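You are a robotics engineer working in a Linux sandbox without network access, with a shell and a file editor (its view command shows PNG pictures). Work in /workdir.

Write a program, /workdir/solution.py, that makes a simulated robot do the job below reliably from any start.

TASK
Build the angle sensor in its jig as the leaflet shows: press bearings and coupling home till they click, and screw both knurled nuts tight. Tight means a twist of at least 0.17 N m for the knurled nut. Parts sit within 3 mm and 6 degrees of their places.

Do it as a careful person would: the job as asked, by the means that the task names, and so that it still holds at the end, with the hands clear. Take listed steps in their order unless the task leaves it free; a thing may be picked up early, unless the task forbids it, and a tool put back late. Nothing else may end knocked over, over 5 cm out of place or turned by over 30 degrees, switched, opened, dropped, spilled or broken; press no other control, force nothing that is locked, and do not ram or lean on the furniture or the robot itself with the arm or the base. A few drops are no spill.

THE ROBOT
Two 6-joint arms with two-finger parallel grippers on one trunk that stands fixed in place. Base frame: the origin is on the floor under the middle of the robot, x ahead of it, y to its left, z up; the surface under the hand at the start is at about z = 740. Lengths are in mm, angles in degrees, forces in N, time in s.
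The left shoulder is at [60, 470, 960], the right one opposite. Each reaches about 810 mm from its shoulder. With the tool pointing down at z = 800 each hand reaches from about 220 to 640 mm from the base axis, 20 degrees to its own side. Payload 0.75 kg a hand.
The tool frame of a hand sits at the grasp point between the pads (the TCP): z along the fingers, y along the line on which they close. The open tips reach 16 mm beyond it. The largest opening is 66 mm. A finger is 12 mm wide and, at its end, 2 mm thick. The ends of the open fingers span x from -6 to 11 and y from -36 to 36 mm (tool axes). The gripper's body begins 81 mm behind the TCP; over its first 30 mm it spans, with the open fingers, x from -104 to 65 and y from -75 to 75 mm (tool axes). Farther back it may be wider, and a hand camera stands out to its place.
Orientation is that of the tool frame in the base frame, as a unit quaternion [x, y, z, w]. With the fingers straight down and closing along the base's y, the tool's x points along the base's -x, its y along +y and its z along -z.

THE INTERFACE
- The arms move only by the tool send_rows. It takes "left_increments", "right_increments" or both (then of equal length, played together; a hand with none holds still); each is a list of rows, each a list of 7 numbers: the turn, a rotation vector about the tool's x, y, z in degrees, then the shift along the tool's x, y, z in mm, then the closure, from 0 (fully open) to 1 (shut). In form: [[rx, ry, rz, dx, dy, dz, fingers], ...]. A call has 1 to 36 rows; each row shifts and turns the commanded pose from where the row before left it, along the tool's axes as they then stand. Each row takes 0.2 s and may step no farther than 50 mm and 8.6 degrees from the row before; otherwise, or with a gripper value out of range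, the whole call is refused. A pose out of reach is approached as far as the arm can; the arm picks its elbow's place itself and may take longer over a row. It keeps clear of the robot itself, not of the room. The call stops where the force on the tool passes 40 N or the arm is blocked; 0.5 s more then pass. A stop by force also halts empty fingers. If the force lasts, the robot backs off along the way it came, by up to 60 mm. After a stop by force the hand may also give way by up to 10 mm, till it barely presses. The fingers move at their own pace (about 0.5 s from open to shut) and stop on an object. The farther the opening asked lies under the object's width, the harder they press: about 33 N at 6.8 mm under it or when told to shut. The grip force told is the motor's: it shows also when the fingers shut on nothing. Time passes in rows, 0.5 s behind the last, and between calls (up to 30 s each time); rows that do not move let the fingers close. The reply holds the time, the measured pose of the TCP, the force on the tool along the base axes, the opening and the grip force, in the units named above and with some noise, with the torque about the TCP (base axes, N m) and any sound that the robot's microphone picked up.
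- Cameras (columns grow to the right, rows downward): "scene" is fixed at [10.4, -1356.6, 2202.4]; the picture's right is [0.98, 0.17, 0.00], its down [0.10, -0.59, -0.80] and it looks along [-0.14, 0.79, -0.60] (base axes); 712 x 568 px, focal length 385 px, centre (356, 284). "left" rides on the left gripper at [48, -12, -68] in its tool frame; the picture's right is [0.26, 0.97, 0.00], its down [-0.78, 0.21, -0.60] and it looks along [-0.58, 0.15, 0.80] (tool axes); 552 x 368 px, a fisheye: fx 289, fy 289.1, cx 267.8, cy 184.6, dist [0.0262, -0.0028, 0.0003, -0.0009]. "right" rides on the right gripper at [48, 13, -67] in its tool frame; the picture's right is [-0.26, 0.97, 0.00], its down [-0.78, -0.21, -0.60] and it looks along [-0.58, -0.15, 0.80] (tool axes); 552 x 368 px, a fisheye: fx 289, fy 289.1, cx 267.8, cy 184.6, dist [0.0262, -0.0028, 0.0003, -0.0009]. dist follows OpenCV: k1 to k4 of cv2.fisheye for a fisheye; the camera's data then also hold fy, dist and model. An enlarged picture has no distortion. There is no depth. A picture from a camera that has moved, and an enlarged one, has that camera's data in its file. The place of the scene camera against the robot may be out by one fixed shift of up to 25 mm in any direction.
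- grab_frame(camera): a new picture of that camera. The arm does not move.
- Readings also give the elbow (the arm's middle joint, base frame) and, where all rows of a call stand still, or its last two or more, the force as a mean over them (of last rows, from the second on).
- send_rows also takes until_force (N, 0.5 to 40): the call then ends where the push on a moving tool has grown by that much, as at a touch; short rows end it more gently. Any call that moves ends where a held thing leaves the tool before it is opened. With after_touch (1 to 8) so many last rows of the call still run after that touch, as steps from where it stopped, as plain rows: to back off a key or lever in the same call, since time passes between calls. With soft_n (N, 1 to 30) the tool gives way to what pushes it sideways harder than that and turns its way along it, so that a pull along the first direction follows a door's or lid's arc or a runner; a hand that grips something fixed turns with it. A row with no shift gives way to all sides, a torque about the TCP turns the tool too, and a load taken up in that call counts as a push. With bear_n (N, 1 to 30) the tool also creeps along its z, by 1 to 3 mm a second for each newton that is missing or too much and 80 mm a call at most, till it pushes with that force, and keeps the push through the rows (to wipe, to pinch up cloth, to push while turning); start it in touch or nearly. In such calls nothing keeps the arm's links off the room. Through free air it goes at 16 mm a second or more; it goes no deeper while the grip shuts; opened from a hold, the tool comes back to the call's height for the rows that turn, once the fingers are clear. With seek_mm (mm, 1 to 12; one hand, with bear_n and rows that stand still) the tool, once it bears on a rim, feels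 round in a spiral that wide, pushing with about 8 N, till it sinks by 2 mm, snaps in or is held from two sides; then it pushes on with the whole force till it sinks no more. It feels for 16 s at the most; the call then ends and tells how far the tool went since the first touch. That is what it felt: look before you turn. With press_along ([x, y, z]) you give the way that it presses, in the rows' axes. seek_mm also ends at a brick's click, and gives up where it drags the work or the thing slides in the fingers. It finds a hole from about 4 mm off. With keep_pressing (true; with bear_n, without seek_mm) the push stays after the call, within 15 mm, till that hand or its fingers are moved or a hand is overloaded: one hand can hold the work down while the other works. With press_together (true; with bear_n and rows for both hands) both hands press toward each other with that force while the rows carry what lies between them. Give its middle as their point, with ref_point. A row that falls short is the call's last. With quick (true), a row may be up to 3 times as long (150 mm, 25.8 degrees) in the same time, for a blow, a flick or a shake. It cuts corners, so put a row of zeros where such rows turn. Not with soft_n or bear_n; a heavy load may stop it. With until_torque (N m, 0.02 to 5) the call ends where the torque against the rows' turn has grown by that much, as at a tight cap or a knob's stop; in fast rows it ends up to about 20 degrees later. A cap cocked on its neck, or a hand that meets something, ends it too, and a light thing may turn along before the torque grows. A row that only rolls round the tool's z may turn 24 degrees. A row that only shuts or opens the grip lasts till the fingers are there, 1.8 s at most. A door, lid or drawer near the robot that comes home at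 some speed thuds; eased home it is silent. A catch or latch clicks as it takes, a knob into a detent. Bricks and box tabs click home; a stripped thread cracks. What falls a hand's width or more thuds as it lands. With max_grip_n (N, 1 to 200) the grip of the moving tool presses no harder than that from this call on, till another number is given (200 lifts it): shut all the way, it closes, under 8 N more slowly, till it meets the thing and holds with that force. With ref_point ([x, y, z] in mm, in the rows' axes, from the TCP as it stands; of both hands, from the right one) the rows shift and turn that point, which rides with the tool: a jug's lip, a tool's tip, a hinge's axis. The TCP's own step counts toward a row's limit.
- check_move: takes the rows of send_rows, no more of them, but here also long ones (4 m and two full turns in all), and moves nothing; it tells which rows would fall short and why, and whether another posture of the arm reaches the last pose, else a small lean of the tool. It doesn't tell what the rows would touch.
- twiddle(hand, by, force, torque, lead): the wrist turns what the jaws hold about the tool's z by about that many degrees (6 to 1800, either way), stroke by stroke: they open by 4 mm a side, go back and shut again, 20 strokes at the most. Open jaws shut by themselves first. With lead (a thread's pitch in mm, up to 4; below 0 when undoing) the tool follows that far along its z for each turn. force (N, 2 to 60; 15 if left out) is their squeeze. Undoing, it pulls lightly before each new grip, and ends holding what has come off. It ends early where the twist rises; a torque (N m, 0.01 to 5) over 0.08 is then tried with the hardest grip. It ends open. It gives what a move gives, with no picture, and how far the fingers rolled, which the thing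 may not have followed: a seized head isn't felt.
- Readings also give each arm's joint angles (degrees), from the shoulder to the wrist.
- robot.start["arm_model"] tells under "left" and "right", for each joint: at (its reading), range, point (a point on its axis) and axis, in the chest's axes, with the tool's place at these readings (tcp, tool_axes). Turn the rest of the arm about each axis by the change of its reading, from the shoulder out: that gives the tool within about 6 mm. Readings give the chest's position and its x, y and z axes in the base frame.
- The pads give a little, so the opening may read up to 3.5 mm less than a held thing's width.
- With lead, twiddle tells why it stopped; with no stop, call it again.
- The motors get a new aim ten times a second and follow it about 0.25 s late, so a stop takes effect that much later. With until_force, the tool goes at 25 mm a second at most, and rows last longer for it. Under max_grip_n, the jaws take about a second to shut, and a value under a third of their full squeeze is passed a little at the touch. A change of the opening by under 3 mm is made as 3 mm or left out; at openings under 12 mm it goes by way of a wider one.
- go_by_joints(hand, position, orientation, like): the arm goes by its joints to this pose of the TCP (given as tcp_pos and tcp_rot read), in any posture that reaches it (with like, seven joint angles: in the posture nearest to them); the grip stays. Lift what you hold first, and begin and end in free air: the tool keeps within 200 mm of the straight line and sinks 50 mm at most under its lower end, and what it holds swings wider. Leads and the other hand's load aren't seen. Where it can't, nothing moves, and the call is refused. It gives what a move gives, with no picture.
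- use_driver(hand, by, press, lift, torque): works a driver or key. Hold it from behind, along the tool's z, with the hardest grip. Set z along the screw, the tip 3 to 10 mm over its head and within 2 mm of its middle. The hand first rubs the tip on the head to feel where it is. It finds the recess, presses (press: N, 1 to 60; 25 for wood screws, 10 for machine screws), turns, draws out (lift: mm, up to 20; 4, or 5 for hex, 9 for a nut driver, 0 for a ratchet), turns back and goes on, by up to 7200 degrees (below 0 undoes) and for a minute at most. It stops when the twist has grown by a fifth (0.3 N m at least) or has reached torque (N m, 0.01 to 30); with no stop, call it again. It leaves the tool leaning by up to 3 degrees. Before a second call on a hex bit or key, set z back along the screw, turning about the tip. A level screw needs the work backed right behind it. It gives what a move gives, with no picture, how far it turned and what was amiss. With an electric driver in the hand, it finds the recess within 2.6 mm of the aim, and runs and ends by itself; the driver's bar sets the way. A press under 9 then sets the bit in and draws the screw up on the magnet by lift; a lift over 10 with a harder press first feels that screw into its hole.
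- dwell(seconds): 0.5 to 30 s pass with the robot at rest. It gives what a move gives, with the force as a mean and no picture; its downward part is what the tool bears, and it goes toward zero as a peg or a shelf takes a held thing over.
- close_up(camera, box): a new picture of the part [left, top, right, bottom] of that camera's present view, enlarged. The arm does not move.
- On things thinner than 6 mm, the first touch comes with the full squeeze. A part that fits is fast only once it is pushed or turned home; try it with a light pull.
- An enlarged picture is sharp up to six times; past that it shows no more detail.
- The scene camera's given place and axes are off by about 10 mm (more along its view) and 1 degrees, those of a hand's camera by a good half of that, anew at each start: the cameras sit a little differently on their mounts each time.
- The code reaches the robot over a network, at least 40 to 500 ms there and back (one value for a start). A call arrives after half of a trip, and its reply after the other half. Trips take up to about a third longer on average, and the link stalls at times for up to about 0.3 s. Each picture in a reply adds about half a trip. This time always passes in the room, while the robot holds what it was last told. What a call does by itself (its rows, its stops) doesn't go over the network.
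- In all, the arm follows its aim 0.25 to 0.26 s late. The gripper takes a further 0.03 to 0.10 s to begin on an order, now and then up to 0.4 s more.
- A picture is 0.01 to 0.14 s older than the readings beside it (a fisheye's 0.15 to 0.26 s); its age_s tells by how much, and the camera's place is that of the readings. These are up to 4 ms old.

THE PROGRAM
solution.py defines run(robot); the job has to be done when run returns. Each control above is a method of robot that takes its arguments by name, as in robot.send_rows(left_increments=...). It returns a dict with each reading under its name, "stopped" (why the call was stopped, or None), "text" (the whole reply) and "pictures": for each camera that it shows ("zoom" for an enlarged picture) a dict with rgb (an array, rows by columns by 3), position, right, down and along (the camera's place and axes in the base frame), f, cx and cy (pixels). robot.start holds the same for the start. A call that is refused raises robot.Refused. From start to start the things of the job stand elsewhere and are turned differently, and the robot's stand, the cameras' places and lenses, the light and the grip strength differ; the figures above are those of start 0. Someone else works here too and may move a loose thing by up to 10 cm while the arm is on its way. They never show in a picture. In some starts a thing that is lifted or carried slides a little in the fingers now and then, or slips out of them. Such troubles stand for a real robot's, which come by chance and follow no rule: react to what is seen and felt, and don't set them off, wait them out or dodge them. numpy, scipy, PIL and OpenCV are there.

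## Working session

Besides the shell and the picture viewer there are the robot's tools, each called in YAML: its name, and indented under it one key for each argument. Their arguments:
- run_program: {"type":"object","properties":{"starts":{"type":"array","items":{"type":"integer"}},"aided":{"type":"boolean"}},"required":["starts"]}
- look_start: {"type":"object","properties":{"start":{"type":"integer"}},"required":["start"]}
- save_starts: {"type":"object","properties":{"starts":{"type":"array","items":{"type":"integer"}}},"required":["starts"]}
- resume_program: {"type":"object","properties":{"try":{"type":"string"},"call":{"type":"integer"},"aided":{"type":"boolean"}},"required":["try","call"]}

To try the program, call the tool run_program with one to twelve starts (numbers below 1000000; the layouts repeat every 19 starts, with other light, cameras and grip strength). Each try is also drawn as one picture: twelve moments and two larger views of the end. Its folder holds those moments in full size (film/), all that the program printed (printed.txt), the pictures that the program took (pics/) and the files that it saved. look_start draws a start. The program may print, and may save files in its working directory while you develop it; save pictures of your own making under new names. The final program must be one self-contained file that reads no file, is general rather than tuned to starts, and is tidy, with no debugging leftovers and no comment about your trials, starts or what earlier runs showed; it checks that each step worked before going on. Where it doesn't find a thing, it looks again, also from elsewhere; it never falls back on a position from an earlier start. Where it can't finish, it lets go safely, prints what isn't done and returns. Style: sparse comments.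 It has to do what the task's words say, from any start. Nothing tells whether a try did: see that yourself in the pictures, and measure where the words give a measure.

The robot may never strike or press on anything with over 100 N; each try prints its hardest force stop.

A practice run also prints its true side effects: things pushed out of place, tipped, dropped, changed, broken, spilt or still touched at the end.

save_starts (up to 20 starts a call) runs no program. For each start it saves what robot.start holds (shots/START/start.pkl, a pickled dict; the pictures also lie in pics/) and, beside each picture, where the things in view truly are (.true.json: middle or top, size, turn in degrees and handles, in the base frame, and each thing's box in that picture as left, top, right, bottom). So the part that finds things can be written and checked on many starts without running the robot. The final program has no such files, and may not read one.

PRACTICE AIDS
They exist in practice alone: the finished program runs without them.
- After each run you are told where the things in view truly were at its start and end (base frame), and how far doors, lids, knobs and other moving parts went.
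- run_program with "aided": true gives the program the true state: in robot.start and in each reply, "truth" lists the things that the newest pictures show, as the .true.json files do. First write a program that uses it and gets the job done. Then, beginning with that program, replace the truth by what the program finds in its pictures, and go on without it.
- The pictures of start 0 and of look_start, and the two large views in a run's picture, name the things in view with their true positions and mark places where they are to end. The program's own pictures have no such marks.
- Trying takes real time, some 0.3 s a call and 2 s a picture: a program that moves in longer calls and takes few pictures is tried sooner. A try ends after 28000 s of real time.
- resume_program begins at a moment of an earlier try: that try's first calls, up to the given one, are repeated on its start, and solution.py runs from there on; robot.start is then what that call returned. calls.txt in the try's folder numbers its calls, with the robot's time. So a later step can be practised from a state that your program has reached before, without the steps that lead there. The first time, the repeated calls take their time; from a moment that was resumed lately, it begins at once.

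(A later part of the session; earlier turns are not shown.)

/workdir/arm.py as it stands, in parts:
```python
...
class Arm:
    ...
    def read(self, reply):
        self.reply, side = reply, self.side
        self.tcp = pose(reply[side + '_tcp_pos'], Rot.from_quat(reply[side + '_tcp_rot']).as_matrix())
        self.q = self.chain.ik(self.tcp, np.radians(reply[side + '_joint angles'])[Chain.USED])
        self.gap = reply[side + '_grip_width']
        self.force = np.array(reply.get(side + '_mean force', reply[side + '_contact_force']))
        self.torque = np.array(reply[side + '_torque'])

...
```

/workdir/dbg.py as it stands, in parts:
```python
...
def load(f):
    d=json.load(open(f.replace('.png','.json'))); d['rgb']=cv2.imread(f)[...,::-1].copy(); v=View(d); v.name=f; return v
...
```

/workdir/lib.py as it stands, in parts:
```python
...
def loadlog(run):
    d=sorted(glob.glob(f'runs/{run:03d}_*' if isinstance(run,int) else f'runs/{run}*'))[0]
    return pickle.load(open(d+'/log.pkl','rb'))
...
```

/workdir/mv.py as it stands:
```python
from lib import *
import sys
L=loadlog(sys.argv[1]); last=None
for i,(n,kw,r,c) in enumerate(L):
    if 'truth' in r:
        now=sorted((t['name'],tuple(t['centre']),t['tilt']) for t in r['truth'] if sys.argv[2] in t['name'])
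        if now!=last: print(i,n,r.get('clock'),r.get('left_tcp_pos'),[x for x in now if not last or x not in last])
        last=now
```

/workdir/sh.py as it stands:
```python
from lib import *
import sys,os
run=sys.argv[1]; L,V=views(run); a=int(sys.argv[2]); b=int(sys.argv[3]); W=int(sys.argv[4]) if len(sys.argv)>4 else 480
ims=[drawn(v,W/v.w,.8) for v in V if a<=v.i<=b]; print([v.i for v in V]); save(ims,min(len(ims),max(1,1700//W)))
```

run_program:
  starts: [2,3,4,5]
  aided: true

```text
start 2: the program ran to its end; ended at 607 s after 388 calls; force stops 0; side effects: none; picture: runs/037_start2/film.png
truly, at the start (base frame, mm): red coil middle [522.0, 279.0, 759.0], turned -87.0 degrees; yellow coil middle [581.0, 350.0, 759.0], turned -87.0 degrees; blue coil middle [519.0, 347.0, 759.0], turned -87.0 degrees; red coil middle [588.0, 214.0, 759.0], turned -87.0 degrees; yellow coil middle [526.0, 211.0, 759.0], turned -87.0 degrees; blue coil middle [584.0, 282.0, 759.0], turned -87.0 degrees; sensor rotor middle [485.0, -217.0, 784.0], turned -76.0 degrees; brass collar middle [430.0, -283.0, 751.0], turned -76.0 degrees; bearing bridge middle [570.0, -268.0, 752.0], turned -76.0 degrees; white pillar middle [510.0, -314.0, 767.0], turned -76.0 degrees; white pillar middle [523.0, -368.0, 767.0], turned -76.0 degrees; ball bearing middle [646.0, 325.0, 750.0], turned -87.0 degrees; knurled nut middle [442.0, -333.0, 753.0], turned -76.0 degrees; ball bearing middle [650.0, 246.0, 750.0], turned -87.0 degrees; knurled nut middle [456.0, -387.0, 753.0], turned -76.0 degrees; shaft coupling middle [416.0, -226.0, 759.0], turned -76.0 degrees
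truly, at the end (base frame, mm): red coil middle [523.0, 31.0, 773.0], turned -46.0 degrees; yellow coil middle [577.0, 0.0, 773.0], turned -155.0 degrees; blue coil middle [558.0, 31.0, 773.0], turned -90.0 degrees; red coil middle [558.0, -31.0, 773.0], turned -126.0 degrees; yellow coil middle [505.0, 0.0, 773.0], turned -125.0 degrees; blue coil middle [522.0, -31.0, 773.0], turned -160.0 degrees; sensor rotor middle [541.0, 0.0, 797.0], turned -20.0 degrees; brass collar middle [541.0, 0.0, 796.0], turned -140.0 degrees; bearing bridge middle [541.0, 1.0, 816.0], turned -90.0 degrees; white pillar middle [540.0, 64.0, 781.0], turned 14.0 degrees; white pillar middle [541.0, -64.0, 781.0], turned 19.0 degrees; ball bearing middle [646.0, 325.0, 750.0], turned -87.0 degrees; knurled nut middle [442.0, -333.0, 753.0], turned -76.0 degrees; ball bearing middle [540.0, 0.0, 765.0], turned -102.0 degrees; knurled nut middle [456.0, -388.0, 753.0], turned -76.0 degrees; shaft coupling middle [416.0, -227.0, 759.0], turned -76.0 degrees
calls 388 real 641 cpu 34

start 3: the program ran to its end; ended at 991 s after 511 calls; force stops 0; side effects: none; picture: runs/037_start3/film.png
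truly, at the start (base frame, mm): red coil middle [553.0, 330.0, 759.0], turned -123.0 degrees; yellow coil middle [642.0, 353.0, 759.0], turned -123.0 degrees; blue coil middle [590.0, 387.0, 759.0], turned -123.0 degrees; red coil middle [568.0, 239.0, 759.0], turned -123.0 degrees; yellow coil middle [516.0, 273.0, 759.0], turned -123.0 degrees; blue coil middle [605.0, 296.0, 759.0], turned -123.0 degrees; sensor rotor middle [503.0, -208.0, 784.0], turned -90.0 degrees; brass collar middle [433.0, -257.0, 751.0], turned -90.0 degrees; bearing bridge middle [572.0, -278.0, 752.0], turned -90.0 degrees; white pillar middle [502.0, -308.0, 767.0], turned -90.0 degrees; white pillar middle [502.0, -363.0, 767.0], turned -90.0 degrees; ball bearing middle [681.0, 295.0, 750.0], turned -123.0 degrees; knurled nut middle [432.0, -309.0, 753.0], turned -90.0 degrees; ball bearing middle [637.0, 228.0, 750.0], turned -123.0 degrees; knurled nut middle [432.0, -365.0, 753.0], turned -90.0 degrees; shaft coupling middle [433.0, -199.0, 759.0], turned -90.0 degrees
truly, at the end (base frame, mm): red coil middle [522.0, 32.0, 773.0], turned -84.0 degrees; yellow coil middle [576.0, 0.0, 773.0], turned -106.0 degrees; yellow coil middle [504.0, 0.0, 773.0], turned -175.0 degrees; blue coil middle [522.0, -31.0, 773.0], turned -105.0 degrees; sensor rotor middle [540.0, 1.0, 797.0], turned -36.0 degrees; bearing bridge middle [540.0, 1.0, 808.0], turned -90.0 degrees; white pillar middle [540.0, -64.0, 781.0], turned 43.0 degrees; ball bearing middle [540.0, 1.0, 815.0], turned -100.0 degrees; knurled nut middle [540.0, 64.0, 823.0], turned 7.0 degrees; knurled nut middle [540.0, -64.0, 823.0], turned 59.0 degrees; shaft coupling middle [433.0, -199.0, 759.0], turned -91.0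 degrees; stator plate middle [540.0, 0.0, 784.0], turned -90.0 degrees; rotor parts holder middle [497.0, -278.0, 748.0], turned -91.0 degrees; coil holder middle [602.0, 298.0, 743.0], turned -123.0 degrees; leaflet middle [887.0, 59.0, 873.0], turned -93.0 degrees
calls 511 real 1015 cpu 35

start 4: the program ran to its end; ended at 633 s after 360 calls; force stops 0; side effects: none; picture: runs/037_start4/film.png
truly, at the start (base frame, mm): red coil middle [567.0, 269.0, 759.0], turned -78.0 degrees; yellow coil middle [615.0, 348.0, 759.0], turned -78.0 degrees; blue coil middle [554.0, 335.0, 759.0], turned -78.0 degrees; red coil middle [642.0, 215.0, 759.0], turned -78.0 degrees; yellow coil middle [581.0, 202.0, 759.0], turned -78.0 degrees; blue coil middle [628.0, 281.0, 759.0], turned -78.0 degrees; sensor rotor middle [595.0, -228.0, 784.0], turned -114.0 degrees; brass collar middle [511.0, -246.0, 751.0], turned -114.0 degrees; bearing bridge middle [631.0, -320.0, 752.0], turned -114.0 degrees; white pillar middle [555.0, -320.0, 767.0], turned -114.0 degrees; white pillar middle [533.0, -370.0, 767.0], turned -114.0 degrees; ball bearing middle [683.0, 333.0, 750.0], turned -78.0 degrees; knurled nut middle [490.0, -293.0, 753.0], turned -114.0 degrees; ball bearing middle [699.0, 255.0, 750.0], turned -78.0 degrees; knurled nut middle [467.0, -344.0, 753.0], turned -114.0 degrees; shaft coupling middle [534.0, -192.0, 759.0], turned -114.0 degrees
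truly, at the end (base frame, mm): red coil middle [522.0, 32.0, 773.0], turned -46.0 degrees; yellow coil middle [576.0, 1.0, 773.0], turned -145.0 degrees; blue coil middle [558.0, 31.0, 773.0], turned 170.0 degrees; red coil middle [558.0, -31.0, 773.0], turned -120.0 degrees; yellow coil middle [504.0, 0.0, 773.0], turned -110.0 degrees; blue coil middle [522.0, -30.0, 773.0], turned -70.0 degrees; sensor rotor middle [540.0, 1.0, 797.0], turned -150.0 degrees; brass collar middle [540.0, 1.0, 796.0], turned -60.0 degrees; bearing bridge middle [629.0, -320.0, 752.0], turned -120.0 degrees; white pillar middle [540.0, 64.0, 781.0], turned -158.0 degrees; white pillar middle [540.0, -63.0, 781.0], turned -16.0 degrees; knurled nut middle [489.0, -293.0, 753.0], turned -114.0 degrees; ball bearing middle [540.0, 1.0, 765.0], turned -80.0 degrees; knurled nut middle [467.0, -345.0, 753.0], turned -114.0 degrees; shaft coupling middle [534.0, -193.0, 759.0], turned -114.0 degrees; rotor parts holder middle [562.0, -290.0, 748.0], turned -114.0 degrees
calls 360 real 629 cpu 26

start 5: the program ran to its end; ended at 859 s after 469 calls; force stops 0; side effects: none; picture: runs/037_start5/film.png
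truly, at the start (base frame, mm): red coil middle [564.0, 271.0, 759.0], turned -72.0 degrees; yellow coil middle [601.0, 355.0, 759.0], turned -72.0 degrees; blue coil middle [542.0, 336.0, 759.0], turned -72.0 degrees; red coil middle [644.0, 226.0, 759.0], turned -72.0 degrees; yellow coil middle [585.0, 207.0, 759.0], turned -72.0 degrees; blue coil middle [623.0, 290.0, 759.0], turned -72.0 degrees; sensor rotor middle [527.0, -212.0, 784.0], turned -105.0 degrees; brass collar middle [446.0, -242.0, 751.0], turned -105.0 degrees; bearing bridge middle [576.0, -298.0, 752.0], turned -105.0 degrees; white pillar middle [500.0, -309.0, 767.0], turned -105.0 degrees; white pillar middle [486.0, -362.0, 767.0], turned -105.0 degrees; ball bearing middle [671.0, 348.0, 750.0], turned -72.0 degrees; knurled nut middle [432.0, -292.0, 753.0], turned -105.0 degrees; ball bearing middle [696.0, 272.0, 750.0], turned -72.0 degrees; knurled nut middle [418.0, -346.0, 753.0], turned -105.0 degrees; shaft coupling middle [461.0, -186.0, 759.0], turned -105.0 degrees
truly, at the end (base frame, mm): red coil middle [522.0, 32.0, 773.0], turned -130.0 degrees; yellow coil middle [576.0, 1.0, 773.0], turned -49.0 degrees; blue coil middle [559.0, 32.0, 773.0], turned 180.0 degrees; red coil middle [559.0, -31.0, 773.0], turned -103.0 degrees; yellow coil middle [504.0, 1.0, 773.0], turned -104.0 degrees; blue coil middle [523.0, -30.0, 773.0], turned -138.0 degrees; sensor rotor middle [540.0, 1.0, 797.0], turned -19.0 degrees; bearing bridge middle [540.0, 1.0, 808.0], turned -90.0 degrees; white pillar middle [540.0, 64.0, 781.0], turned -24.0 degrees; white pillar middle [540.0, -63.0, 781.0], turned 37.0 degrees; ball bearing middle [540.0, 1.0, 815.0], turned -119.0 degrees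; knurled nut middle [540.0, 65.0, 823.0], turned -5.0 degrees; ball bearing middle [540.0, 1.0, 765.0], turned -85.0 degrees; knurled nut middle [540.0, -63.0, 823.0], turned 22.0 degrees; shaft coupling middle [461.0, -186.0, 759.0], turned -105.0 degrees; stator plate middle [540.0, 1.0, 784.0], turned -90.0 degrees
calls 469 real 907 cpu 34
```

```bash
cd /workdir; for d in runs/03[7-9]* runs/040*; do echo $d; grep -h 'MOUNT\|TROUBLE\|CLICK\|found\|Trouble\|^    \(red\|blue\|yellow\|ball\|white\|knurled\|sensor\|brass\|bearing\|shaft\)' $d/out.txt | cut -c1-200; done
```

```text
runs/037_start2
== MOUNT bearing 49.0 28
CLICK True
== MOUNT coil 97.0 63
== MOUNT coil 141.7 95
== MOUNT coil 180.2 121
== MOUNT coil 225.0 151
== MOUNT coil 269.0 180
== MOUNT coil 311.6 208
== MOUNT rotor 24.2 235
== MOUNT collar 393.6 260
== MOUNT pillar 441.8 288
== MOUNT pillar 482.9 314
== MOUNT bridge 520.8 337
found bridge [ 529.42 -293.45  746.06] 0.659268942104233
TROUBLE bridge the plate is not where it was 600.5 [528.21  13.07 861.67] 43.2 383
    bearing bridge [541.0, 1.0, 816.0] 1 -90.0
    bearing bridge [541.0, 1.0, 816.0] 1 -90.0
runs/037_start3
== MOUNT bearing 60.4 28
CLICK True
== MOUNT coil 120.1 61
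== MOUNT coil 184.3 95
== MOUNT coil 243.7 126
== MOUNT coil 300.4 156
== MOUNT coil 358.6 187
== MOUNT coil 412.2 214
== MOUNT rotor 29.9 243
== MOUNT collar 529.1 275
== MOUNT pillar 584.9 301
== MOUNT pillar 666.1 344
== MOUNT bridge 731.0 376
== MOUNT bearing 472.6 415
CLICK True
== MOUNT nut 802.2 458
== MOUNT nut 934.3 484
runs/037_start4
== MOUNT bearing 55.3 28
CLICK True
== MOUNT coil 111.3 63
== MOUNT coil 163.7 96
== MOUNT coil 212.9 125
== MOUNT coil 258.8 152
== MOUNT coil 313.3 182
== MOUNT coil 362.1 210
== MOUNT rotor 27.4 238
== MOUNT collar 455.5 262
== MOUNT pillar 499.4 287
== MOUNT pillar 546.2 311
== MOUNT bridge 598.3 340
TROUBLE bridge stopped in row 7 (right hand): the held thing left the tool; the commanded pose is now the measured one 620.6 [ 632.17 -266.93  886.8 ] 0.0 352
    bearing bridge [629.0, -320.0, 752.0] 0 -120.0
    bearing bridge [629.0, -320.0, 752.0] 0 -120.0
runs/037_start5
== MOUNT bearing 57.4 28
CLICK True
== MOUNT coil 133.4 74
== MOUNT coil 191.2 109
== MOUNT coil 238.4 134
== MOUNT coil 287.6 162
== MOUNT coil 341.7 190
== MOUNT coil 391.2 217
== MOUNT rotor 28.8 246
== MOUNT collar 487.9 271
== MOUNT pillar 533.2 294
== MOUNT pillar 582.0 320
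== MOUNT bridge 639.2 349
== MOUNT bearing 444.0 379
CLICK True
== MOUNT nut 694.6 421
== MOUNT nut 807.0 443
runs/040*grep: runs/040*/out.txt: No such file or directory
```

```bash
cd /workdir; sed -n '/MOUNT bridge/,$p' runs/037_start2/out.txt | sed 's/\] \[ *[0-9.]* .*\]$/]/' | cut -c1-170; echo; sed -n '/MOUNT bridge/,$p' runs/037_start4/out.txt | sed 's/\] \[ *[0-9.]* .*\]$/]/'| cut -c1-170; sed -i 's/{run}\*/{run}*/' lib.py; python mv.py 037_start4 bridge | tail -8;  python mv.py 037_start2 bridge | tail -22
```

```text
== MOUNT bridge 520.8 337
plan bridge [12.01 35.   50.   50.    9.03  8.5 ]
  sight kit tray share 0.74 odd 0.5 [ 0.16 -0.14  0.14  0.03 -0.06  0.  ]
  see share 0.70 [ 0.02  0.01 -0.07 -0.02  0.01 -0.1 ]
  sight kit tray share 0.20 odd 1.5 [-0.28 -0.16  0.03  0.02  0.04  0.09]
  see share 0.09 [ 5.32  0.01  0.07  0.01 -0.   -1.57]
  sight kit tray share 0.79 odd 0.2 [-0.09 -0.17 -0.07 -0.01  0.03  0.05]
  see share 0.16 [-1.33 -0.02 -0.   -0.   -0.    1.09]
  see share 0.66 [-1.26  0.63  0.06 -0.21  0.    0.42]
  see share 0.66 [ 0.95 -0.24  0.06 -0.17  0.   -2.34]
  see share 0.65 [-1.66 -1.66  0.09 -0.25 -0.    3.2 ]
  see share 0.12 [-0.41  0.    0.   -0.    0.   -0.43]
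  see share 0.66 [ 3.99  0.9   0.03 -0.12  0.01 -5.15]
  see share 0.22 [-0.32 -0.47  0.   -0.    0.    0.12]
  see share 0.20 [-0.27 -0.    0.    0.   -0.    0.31]
  see share 0.37 [-0.09 -0.02  0.01 -0.01  0.    0.22]
found bridge [ 529.42 -293.45  746.06] 0.659268942104233
plan bridge [11.99 35.   50.   50.    8.93  8.5 ]
  sight kit tray share 0.68 odd 5.8 [ 0.65 -0.16  0.41 -0.03  0.06  0.18]
  see share 0.68 [ 0.12  0.05  0.06 -0.02 -0.02 -0.29]
  sight kit tray share 0.66 odd 5.3 [-0.4   0.1   0.33 -0.01  0.13  0.14]
  see share 0.62 [-0.07 -0.03  0.13 -0.02 -0.01 -0.1 ]
  down t 561.2 miss [-0.32 -0.59  0.55  0.03 -0.22  0.16] F [-1.   0.5  3.6] gap 45.6 0.1  []
  shut t 562.7 miss [-0.03 -1.03  0.42 -0.05 -0.23 -0.02] F [-2.05  0.2   3.46] gap 36.0 32.7  []
  load share 0.58 [ 0.35  0.08 -0.07  0.11 -0.08  1.93]
  load share 0.59 [ 0.06  0.03 -0.01  0.11 -0.1   0.14]
  sight plate share 0.62 odd 1.3 [ 0.19 -0.19 -0.06  0.02  0.07  0.11]
  load share 0.59 [-0.02  0.01 -0.03 -0.05  0.09 -0.02]
  sight plate share 0.59 odd 2.1 [ 0.14 -0.06 -0.14 -0.05  0.05  0.16]
  hover [-0.38  0.32 76.75] 582.6
  lower to 68.0 extra 0.0 [-0.25 -1.41 66.49] F [-0.9 -0.7 -0.8]
  load share 0.62 [-0.02 -0.01  0.   -0.03  0.01  0.05]
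  sight plate share 0.54 odd 1.0 [ 0.03 -0.09 -0.09 -0.03  0.04  0.08]
  hover [ 0.27  0.08 64.33] 586.7
  lower to 55.3 extra 0.0 [ 0.12 -0.52 55.78] F [ 1.5  1.3 -0.1]
  lower to 42.0 extra 0.0 [ 0.44  1.12 50.27] F [-5.  -5.1  7.5]
  lower to 42.0 extra 2.0 [ 0.9   1.32 50.18] F [-3.5 -3.5 13.8]
  lower to 42.0 extra 4.0 [ 1.17  1.42 49.99] F [-7.2 -5.2 16. ]
  lower to 42.0 extra 6.0 [ 1.16  1.64 50.06] F [-8.2 -7.6 14.1]
  sight plate share 0.28 odd 2.2 [ 0.14  0.39 -0.03 -0.    0.   -0.41]
TROUBLE bridge the plate is not where it was 600.5 [528.21  13.07 861.67] 43.2 383
    bearing bridge [541.0, 1.0, 816.0] 1 -90.0
    bearing bridge [541.0, 1.0, 816.0] 1 -90.0
CHECKPOINT lost15 call 388

== MOUNT bridge 598.3 340
plan bridge [10.47 45.   10.   10.    7.53  7.47]
  sight kit tray share 0.70 odd 1.2 [ 0.   -0.23 -0.04 -0.04 -0.13 -0.05]
  see share 0.65 [-0.04 -0.01 -0.05 -0.01 -0.01 -0.13]
  sight kit tray share 0.68 odd 0.9 [ 0.11 -0.09 -0.28  0.02 -0.06 -0.02]
  see share 0.63 [-0.08 -0.02 -0.05 -0.    0.01 -0.23]
  down t 612.2 miss [ 0.64  0.21  0.65 -0.09 -0.08 -0.03] F [-4.6 -1.8  1.7] gap 45.6 0.1  []
  shut t 613.9 miss [ 0.75  0.2   0.65 -0.14 -0.07  0.07] F [ 0.41 -0.23  0.42] gap 36.1 32.7  []
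  load share 0.64 [ 1.03  0.23 -0.1   0.08 -0.06 -2.17]
TROUBLE bridge stopped in row 7 (right hand): the held thing left the tool; the commanded pose is now the measured one 620.6 [ 632.17 -266.93  886.8 ] 0.0 352
    bearing bridge [629.0, -320.0, 752.0] 0 -120.0
    bearing bridge [629.0, -320.0, 752.0] 0 -120.0
CHECKPOINT lost15 call 360
0 start 0.0 [344.0, 84.2, 1020.0] [('bearing bridge', (631.0, -320.0, 752.0), 0)]
247 send_rows 432.2 [402.5, 290.3, 961.3] [('bearing bridge', (631.0, -321.0, 752.0), 0)]
297 send_rows 519.9 [402.4, 290.5, 966.8] [('bearing bridge', (630.0, -321.0, 752.0), 0)]
348 send_rows 613.9 [402.4, 290.6, 967.1] [('bearing bridge', (631.0, -320.0, 752.0), 0)]
349 send_rows 615.8 [402.4, 290.6, 967.1] [('bearing bridge', (631.0, -320.0, 766.0), 0)]
352 send_rows 620.6 [402.4, 290.6, 967.1] [('bearing bridge', (629.0, -320.0, 752.0), 0)]
0 start 0.0 [345.4, 77.6, 1001.6] [('bearing bridge', (570.0, -268.0, 752.0), 0)]
341 send_rows 530.6 [397.4, 296.0, 966.0] [('bearing bridge', (534.0, -307.0, 752.0), 0)]
356 send_rows 564.3 [397.4, 296.0, 966.1] [('bearing bridge', (533.0, -308.0, 764.0), 0)]
359 send_rows 570.8 [397.4, 296.0, 966.1] [('bearing bridge', (536.0, 0.0, 851.0), 1)]
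362 send_rows 573.7 [397.4, 296.0, 966.1] [('bearing bridge', (541.0, 1.0, 840.0), 0)]
363 dwell 574.8 [397.4, 296.0, 966.1] [('bearing bridge', (540.0, 0.0, 838.0), 0)]
365 send_rows 576.3 [397.4, 296.0, 966.1] [('bearing bridge', (541.0, 1.0, 844.0), 0)]
366 send_rows 577.6 [397.4, 296.0, 966.1] [('bearing bridge', (541.0, 0.0, 842.0), 0)]
367 send_rows 578.8 [397.4, 296.0, 966.1] [('bearing bridge', (540.0, 0.0, 843.0), 0)]
368 send_rows 580.1 [397.4, 296.0, 966.1] [('bearing bridge', (540.0, 0.0, 842.0), 1)]
369 send_rows 581.4 [397.4, 296.0, 966.1] [('bearing bridge', (541.0, 1.0, 843.0), 0)]
370 send_rows 582.6 [397.4, 296.0, 966.1] [('bearing bridge', (540.0, 0.0, 843.0), 0)]
371 send_rows 584.3 [397.4, 296.0, 966.1] [('bearing bridge', (541.0, -1.0, 832.0), 0)]
372 send_rows 585.5 [397.4, 296.0, 966.1] [('bearing bridge', (541.0, 0.0, 830.0), 0)]
375 send_rows 588.8 [397.4, 296.0, 966.1] [('bearing bridge', (541.0, 0.0, 822.0), 0)]
376 send_rows 590.6 [397.4, 296.0, 966.1] [('bearing bridge', (541.0, 1.0, 816.0), 0)]
380 send_rows 597.5 [397.4, 296.0, 966.1] [('bearing bridge', (541.0, 1.0, 816.0), 1)]
```

```bash
cd /workdir; python sh.py 037_start2 372 388 800 | cut -c1-10; python - <<'EOF'
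from lib import *
L=loadlog('037_start2')
for i in range(372,389):
    r=L[i][2]
    print(i,L[i][0],[(t['name'][:9],t['centre'],t['foot_top_z'],t['tilt'],t['yaw']) for t in r.get('truth',[]) if any(k in t['name'] for k in('bridge','rotor','stator')) and 'holder' not in t['name']])
EOF
```

```text
[4, 7, 10,
372 send_rows [('sensor ro', [540.0, 0.0, 797.0], [762.0, 832.0], 0, -20.0), ('bearing b', [541.0, 0.0, 830.0], [824.0, 836.0], 0, -90.0)]
373 dwell [('sensor ro', [540.0, 0.0, 797.0], [762.0, 832.0], 0, -20.0), ('bearing b', [541.0, 0.0, 830.0], [824.0, 837.0], 0, -90.0)]
374 grab_frame [('sensor ro', [540.0, 0.0, 797.0], [762.0, 832.0], 0, -20.0), ('bearing b', [541.0, 0.0, 830.0], [824.0, 837.0], 0, -90.0)]
375 send_rows [('sensor ro', [540.0, 0.0, 797.0], [762.0, 832.0], 0, -20.0), ('bearing b', [541.0, 0.0, 822.0], [815.0, 828.0], 0, -90.0)]
376 send_rows [('sensor ro', [541.0, 0.0, 797.0], [762.0, 832.0], 0, -20.0), ('bearing b', [541.0, 1.0, 816.0], [810.0, 822.0], 0, -90.0)]
377 send_rows [('sensor ro', [541.0, 0.0, 797.0], [762.0, 832.0], 0, -20.0), ('bearing b', [541.0, 1.0, 816.0], [810.0, 822.0], 0, -90.0)]
378 send_rows [('sensor ro', [541.0, 0.0, 797.0], [762.0, 832.0], 0, -20.0), ('bearing b', [541.0, 1.0, 816.0], [810.0, 822.0], 0, -90.0)]
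379 send_rows [('sensor ro', [541.0, 0.0, 797.0], [762.0, 832.0], 0, -20.0), ('bearing b', [541.0, 1.0, 816.0], [810.0, 822.0], 0, -90.0)]
380 send_rows [('sensor ro', [541.0, 0.0, 797.0], [762.0, 832.0], 0, -20.0), ('bearing b', [541.0, 1.0, 816.0], [810.0, 823.0], 1, -90.0)]
381 send_rows [('sensor ro', [541.0, 0.0, 797.0], [762.0, 832.0], 0, -20.0), ('bearing b', [541.0, 1.0, 816.0], [810.0, 823.0], 1, -90.0)]
382 dwell [('sensor ro', [541.0, 0.0, 797.0], [762.0, 832.0], 0, -20.0), ('bearing b', [541.0, 1.0, 816.0], [810.0, 823.0], 1, -90.0)]
383 grab_frame [('sensor ro', [541.0, 0.0, 797.0], [762.0, 832.0], 0, -20.0), ('bearing b', [541.0, 1.0, 816.0], [810.0, 823.0], 1, -90.0)]
384 dwell [('sensor ro', [541.0, 0.0, 797.0], [762.0, 832.0], 0, -20.0), ('bearing b', [541.0, 1.0, 816.0], [810.0, 823.0], 1, -90.0)]
385 grab_frame [('sensor ro', [541.0, 0.0, 797.0], [762.0, 832.0], 0, -20.0), ('bearing b', [541.0, 1.0, 816.0], [810.0, 823.0], 1, -90.0)]
386 send_rows [('sensor ro', [541.0, 0.0, 797.0], [762.0, 832.0], 0, -20.0), ('bearing b', [541.0, 1.0, 816.0], [810.0, 823.0], 1, -90.0)]
387 dwell [('sensor ro', [541.0, 0.0, 797.0], [762.0, 832.0], 0, -20.0), ('bearing b', [541.0, 1.0, 816.0], [810.0, 823.0], 1, -90.0)]
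388 grab_frame [('sensor ro', [541.0, 0.0, 797.0], [762.0, 832.0], 0, -20.0), ('bearing b', [541.0, 1.0, 816.0], [810.0, 823.0], 1, -90.0)]
```

View /workdir/pics/a.png

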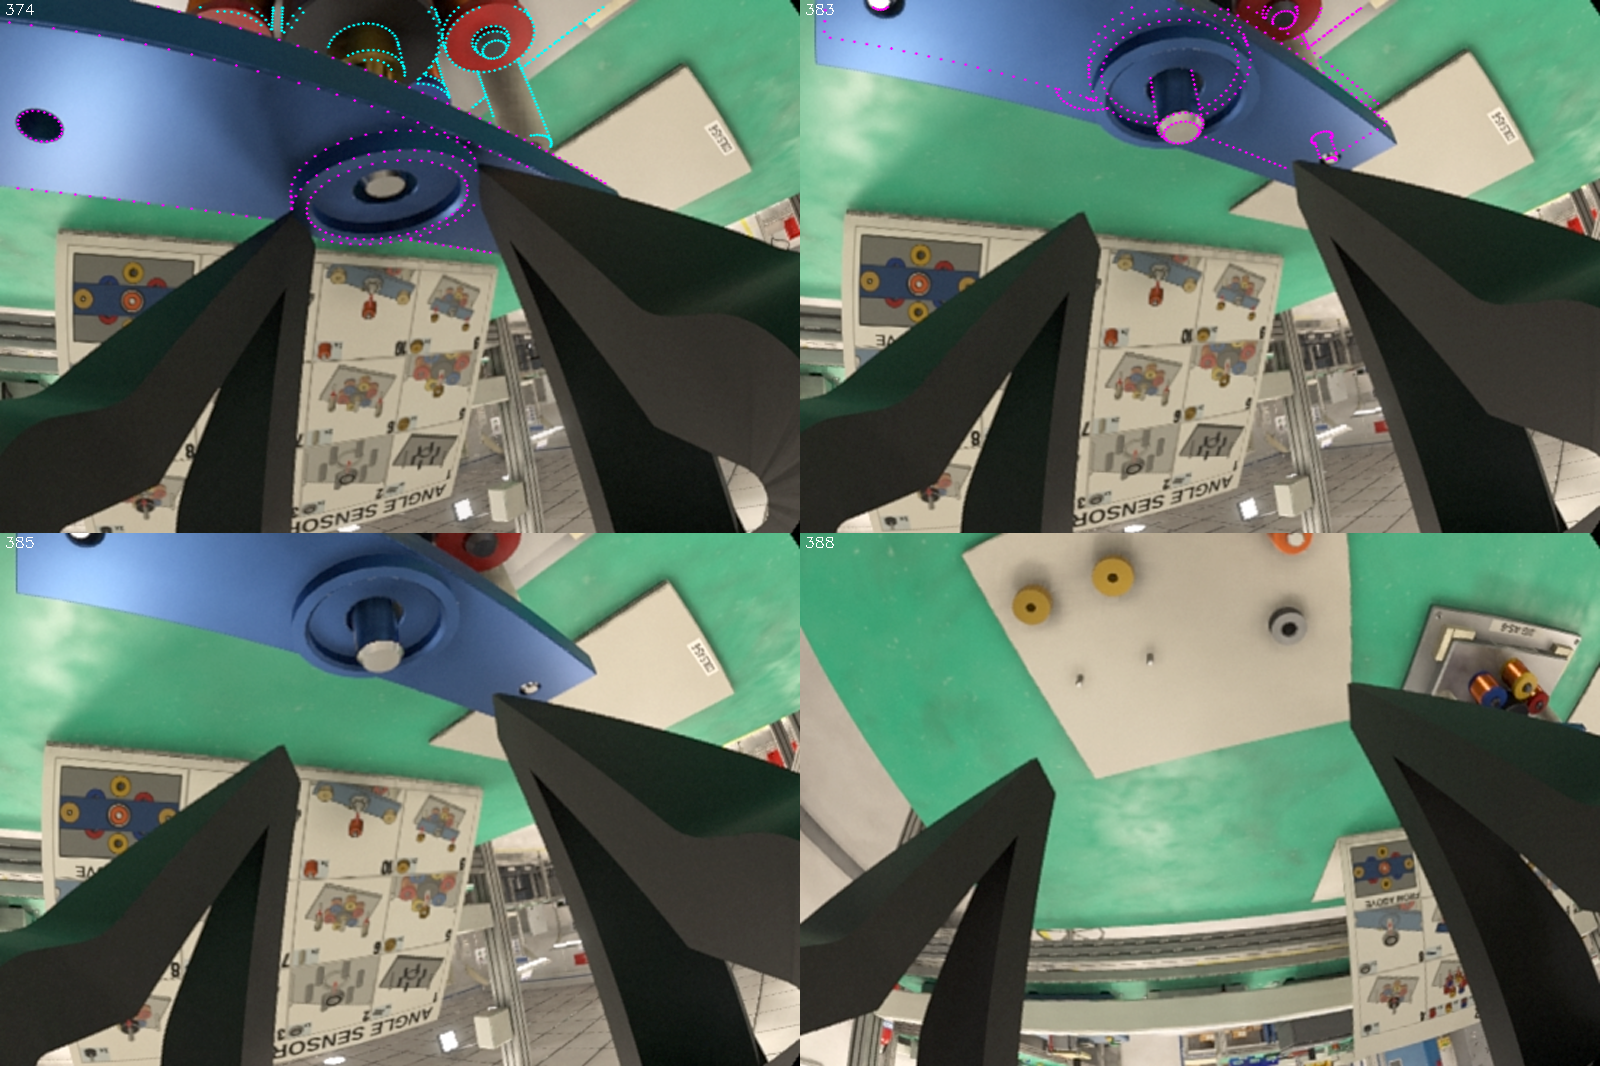

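```bash
cd /workdir; cat > st.py <<'EOF'
import sys,glob,re,collections,numpy as np
num=lambda s:[float(x) for x in re.findall(r'-?\d+\.?\d*(?:e-?\d+)?',s)]
S=collections.defaultdict(list)
for d in sorted(sum((glob.glob('runs/%s*'%a) for a in sys.argv[1:]),[])):
    kind='survey'; n=0
    for l in open(d+'/out.txt'):
        if l.startswith('== '): kind=l.split()[2]; n=0; S['n '+kind].append(1)
        v=num(l)
        if l.startswith('  load'):
            S['load '+kind].append(v[0]); n+=1
            if n>1 and (max(map(abs,v[1:4]))>1 or max(map(abs,v[4:7]))>1.5) or v[0]<.45 or max(map(abs,v[1:7]))>3: print(d[5:],kind,n,l[:70].strip())
        if l.startswith('  sight'):
            S['sight '+l.split()[1][:3]+' '+kind].append(v[0])
            if v[0]<.45 or v[1]>25: print(d[5:],kind,l[:80].strip())
        if l.startswith('  hover'): S['hover '+kind].append(1)
        if l.startswith('  push') and 'snap' in l: S['snap '+kind].append(v[0])
        if l.startswith('plan'): S['plan '+kind].append(v[0])
        if l.startswith('found'): print(d[5:],l.strip())
for k in sorted(S):
    if k[:2]!='n ': print(k,len(S[k]),'/',len(S['n '+k.split()[-1]]),np.percentile(S[k],[0,10,50,100]).round(2) if k[:5]!='hover' else '')
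EOF
python st.py 037; python - <<'EOF'
from lib import *
L=loadlog('037_start4')
print(np.array(L[352][1]['right_increments'])[:9]); print([ (i,L[i][2].get('clock'),L[i][2].get('right_tcp_pos')) for i in range(348,354)])
EOF
```

```text
037_start2 bridge sight kit tray share 0.20 odd 1.5 [-0.28 -0.16  0.03  0.02  0.04  0.09] [0.18
037_start2 found bridge [ 529.42 -293.45  746.06] 0.659268942104233
037_start2 bridge sight plate share 0.28 odd 2.2 [ 0.14  0.39 -0.03 -0.    0.   -0.41] [0.2  0.2
037_start5 bridge 1 load share 0.67 [ 2.85  0.44  0.15  0.21 -0.51 -5.72] [0.24 0.12 0.1
hover bearing 8 / 6 
hover bridge 6 / 4 
hover coil 24 / 24 
hover collar 4 / 4 
hover nut 4 / 4 
hover pillar 9 / 8 
hover rotor 4 / 4 
load bearing 20 / 6 [0.62 0.71 0.73 0.79]
load bridge 13 / 4 [0.58 0.59 0.64 0.68]
load coil 72 / 24 [0.6  0.64 0.7  0.76]
load collar 12 / 4 [0.58 0.59 0.64 0.71]
load nut 12 / 4 [0.59 0.61 0.64 0.73]
load pillar 25 / 8 [0.5  0.56 0.62 0.69]
load rotor 12 / 4 [0.56 0.56 0.58 0.63]
plan bearing 6 / 6 [ 2.7   2.96  3.89 12.04]
plan bridge 5 / 4 [ 8.97  9.24 10.47 12.01]
plan coil 24 / 24 [ 2.48  3.89  7.04 12.28]
plan collar 4 / 4 [11.59 11.6  11.65 11.68]
plan nut 4 / 4 [ 8.26  8.58 11.21 13.17]
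plan pillar 8 / 8 [ 5.76  6.03  9.64 12.68]
plan rotor 4 / 4 [12.29 12.3  12.34 12.4 ]
sight coi bearing 12 / 6 [0.68 0.7  0.72 0.79]
sight coi coil 48 / 24 [0.65 0.67 0.71 0.75]
sight coi survey 4 / 0 [0.7  0.71 0.74 0.75]
sight kit bridge 11 / 4 [0.2  0.66 0.69 0.79]
sight kit collar 8 / 4 [0.66 0.67 0.68 0.71]
sight kit nut 8 / 4 [0.67 0.68 0.72 0.77]
sight kit pillar 16 / 8 [0.62 0.66 0.7  0.76]
sight kit rotor 8 / 4 [0.64 0.64 0.67 0.71]
sight kit survey 4 / 0 [0.72 0.72 0.72 0.73]
sight pla bearing 26 / 6 [0.53 0.57 0.66 0.71]
sight pla bridge 12 / 4 [0.28 0.52 0.58 0.62]
sight pla coil 72 / 24 [0.59 0.63 0.66 0.72]
sight pla collar 12 / 4 [0.6  0.6  0.61 0.63]
sight pla nut 12 / 4 [0.55 0.56 0.61 0.64]
sight pla pillar 25 / 8 [0.52 0.56 0.58 0.62]
sight pla rotor 12 / 4 [0.57 0.58 0.63 0.68]
sight pla survey 24 / 0 [0.58 0.59 0.61 0.66]
snap bearing 6 / 6 [12. 12. 18. 18.]
[[ -0.13   0.25   0.02   1.3    0.19   0.8    1.  ]
 [  0.11   0.04   0.01 -17.61  -0.19 -17.11   1.  ]
 [ -0.21  -0.51   0.34 -22.81   2.36 -17.79   1.  ]
 [  0.06  -0.04   0.07 -18.46   0.25 -17.16   1.  ]
 [  0.1    0.03   0.03 -17.76  -0.09 -17.04   1.  ]
 [ -0.79   1.63  -2.88  24.55  30.     8.24   1.  ]
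 [ -1.72  -0.17  -1.73   5.34  31.17  -6.64   1.  ]
 [ -1.76  -0.11  -1.73   6.11  31.35  -7.24   1.  ]
 [ -1.79  -0.06  -1.73   6.87  31.5   -7.82   1.  ]]
[(348, 613.9, [627.5, -316.0, 773.7]), (349, 615.8, [627.4, -315.7, 787.1]), (350, 617.1, [627.1, -315.9, 787.2]), (351, None, None), (352, 620.6, [627.7, -259.2, 887.6]), (353, 622.4, [627.7, -259.1, 887.5])]
```

```bash
cd /workdir; python - <<'EOF'
import glob,re,collections,numpy as np,pickle
np.set_printoptions(precision=2,suppress=True,linewidth=170)
num=lambda s:[float(x) for x in re.findall(r'-?\d+\.?\d*(?:e-?\d+)?',s)]
S=collections.defaultdict(list)
for d in sorted(glob.glob('runs/037*')):
    ls=open(d+'/out.txt').read().split('\n')
    for i,l in enumerate(ls):
        if l.startswith('== '): kind=l.split()[2]
        if l.startswith('TRUTH'): S[kind].append(num(ls[i-1])[:7])
    L=pickle.load(open(d+'/log.pkl','rb'))
    print(d,[(i,n,l) for i,(n,kw,r,c) in enumerate(L) for l in r.get('text','').split('\n') if 'hear' in l])
for k,v in S.items(): v=np.array(v); print(k,len(v),'min',v.min(0),'max',v.max(0))
print(L[4][2].keys(), L[4][2]['text']); print(L[5][2].keys())
print([t for t in L[0][2]['truth']][:2]); print({t['name']:t['size'] for n,kw,r,c in L for t in r.get('truth',[])})
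EOF
python sh.py 037_start3 0 30 560 | cut -c1-80
```

```text
runs/037_start2 [(62, 'send_rows', 'heard: snap')]
runs/037_start3 [(60, 'send_rows', 'heard: snap'), (456, 'send_rows', 'heard: snap')]
runs/037_start4 [(62, 'send_rows', 'heard: snap')]
runs/037_start5 [(73, 'send_rows', 'heard: snap'), (419, 'send_rows', 'heard: snap')]
bearing 6 min [ 0.61  0.2  -0.28 -0.12 -0.03 -0.46  0.  ] max [ 0.67  0.37  0.18  0.17  0.25 -0.17  0.  ]
coil 24 min [ 0.59 -0.29 -1.01 -0.7  -1.36 -1.07  0.  ] max [0.7  1.38 0.61 0.22 0.58 0.07 0.  ]
rotor 4 min [ 0.55 -0.14 -0.72 -0.14 -0.1  -0.24  0.  ] max [0.62 0.73 0.24 0.2  0.24 0.14 0.  ]
collar 4 min [ 0.66 -0.01 -0.09 -0.12 -0.12 -0.14  0.  ] max [0.7  0.25 0.34 0.36 0.09 0.2  0.  ]
pillar 8 min [ 0.32 -0.29 -0.04 -0.36 -0.27 -0.18 -0.  ] max [ 0.72  0.43  0.28  0.24  0.13  0.45 -0.  ]
bridge 2 min [ 0.64 -0.23 -0.26 -0.03 -0.25  0.17 -0.21] max [ 0.68 -0.17 -0.2   0.07  0.05  0.25 -0.  ]
nut 4 min [ 0.69 -0.22 -0.15 -0.14 -0.05 -0.32 -0.  ] max [ 0.76 -0.04  0.06  0.18  0.17  0.26 -0.  ]
dict_keys(['stopped', 'text', 'taken', 'truth', 'pictures']) taken
dict_keys(['stopped', 'text', 'clock', 'left_tcp_pos', 'left_tcp_rot', 'left_contact_force', 'left_torque', 'left_grip_width', 'left_gripper_force', 'left_joint angles', 'left_elbow', 'right_tcp_pos', 'right_tcp_rot', 'right_contact_force', 'right_torque', 'right_grip_width', 'right_gripper_force', 'right_joint angles', 'right_elbow', "right joints allow a turn about the tool's z of", 'chest position', 'chest axes', 'truth', 'pictures'])
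[{'name': 'red coil', 'centre': [564.0, 271.0, 759.0], 'size': [26.0, 26.0, 26.0], 'yaw': -72.0, 'tilt': 0, 'foot_top_z': [746.0, 772.0]}, {'name': 'yellow coil', 'centre': [601.0, 355.0, 759.0], 'size': [26.0, 26.0, 26.0], 'yaw': -72.0, 'tilt': 0, 'foot_top_z': [746.0, 772.0]}]
{'red coil': [26.0, 26.0, 26.0], 'yellow coil': [26.0, 26.0, 26.0], 'blue coil': [26.0, 26.0, 26.0], 'sensor rotor': [41.0, 41.0, 70.0], 'brass collar': [18.0, 18.0, 10.0], 'bearing bridge': [156.0, 40.0, 12.0], 'white pillar': [16.0, 16.0, 42.0], 'ball bearing': [30.0, 30.0, 9.0], 'knurled nut': [25.0, 25.0, 14.0], 'shaft coupling': [24.0, 24.0, 26.0], 'stator plate': [156.0, 112.0, 71.0], 'rotor parts holder': [240.0, 230.0, 16.0], 'coil holder': [220.0, 210.0, 6.0], 'leaflet': [420.0, 193.0, 265.0]}
[4, 7, 10, 13, 18, 21, 24, 27, 31, 34, 39, 42, 45, 52, 57, 64, 67, 74, 77, 80, 9
```

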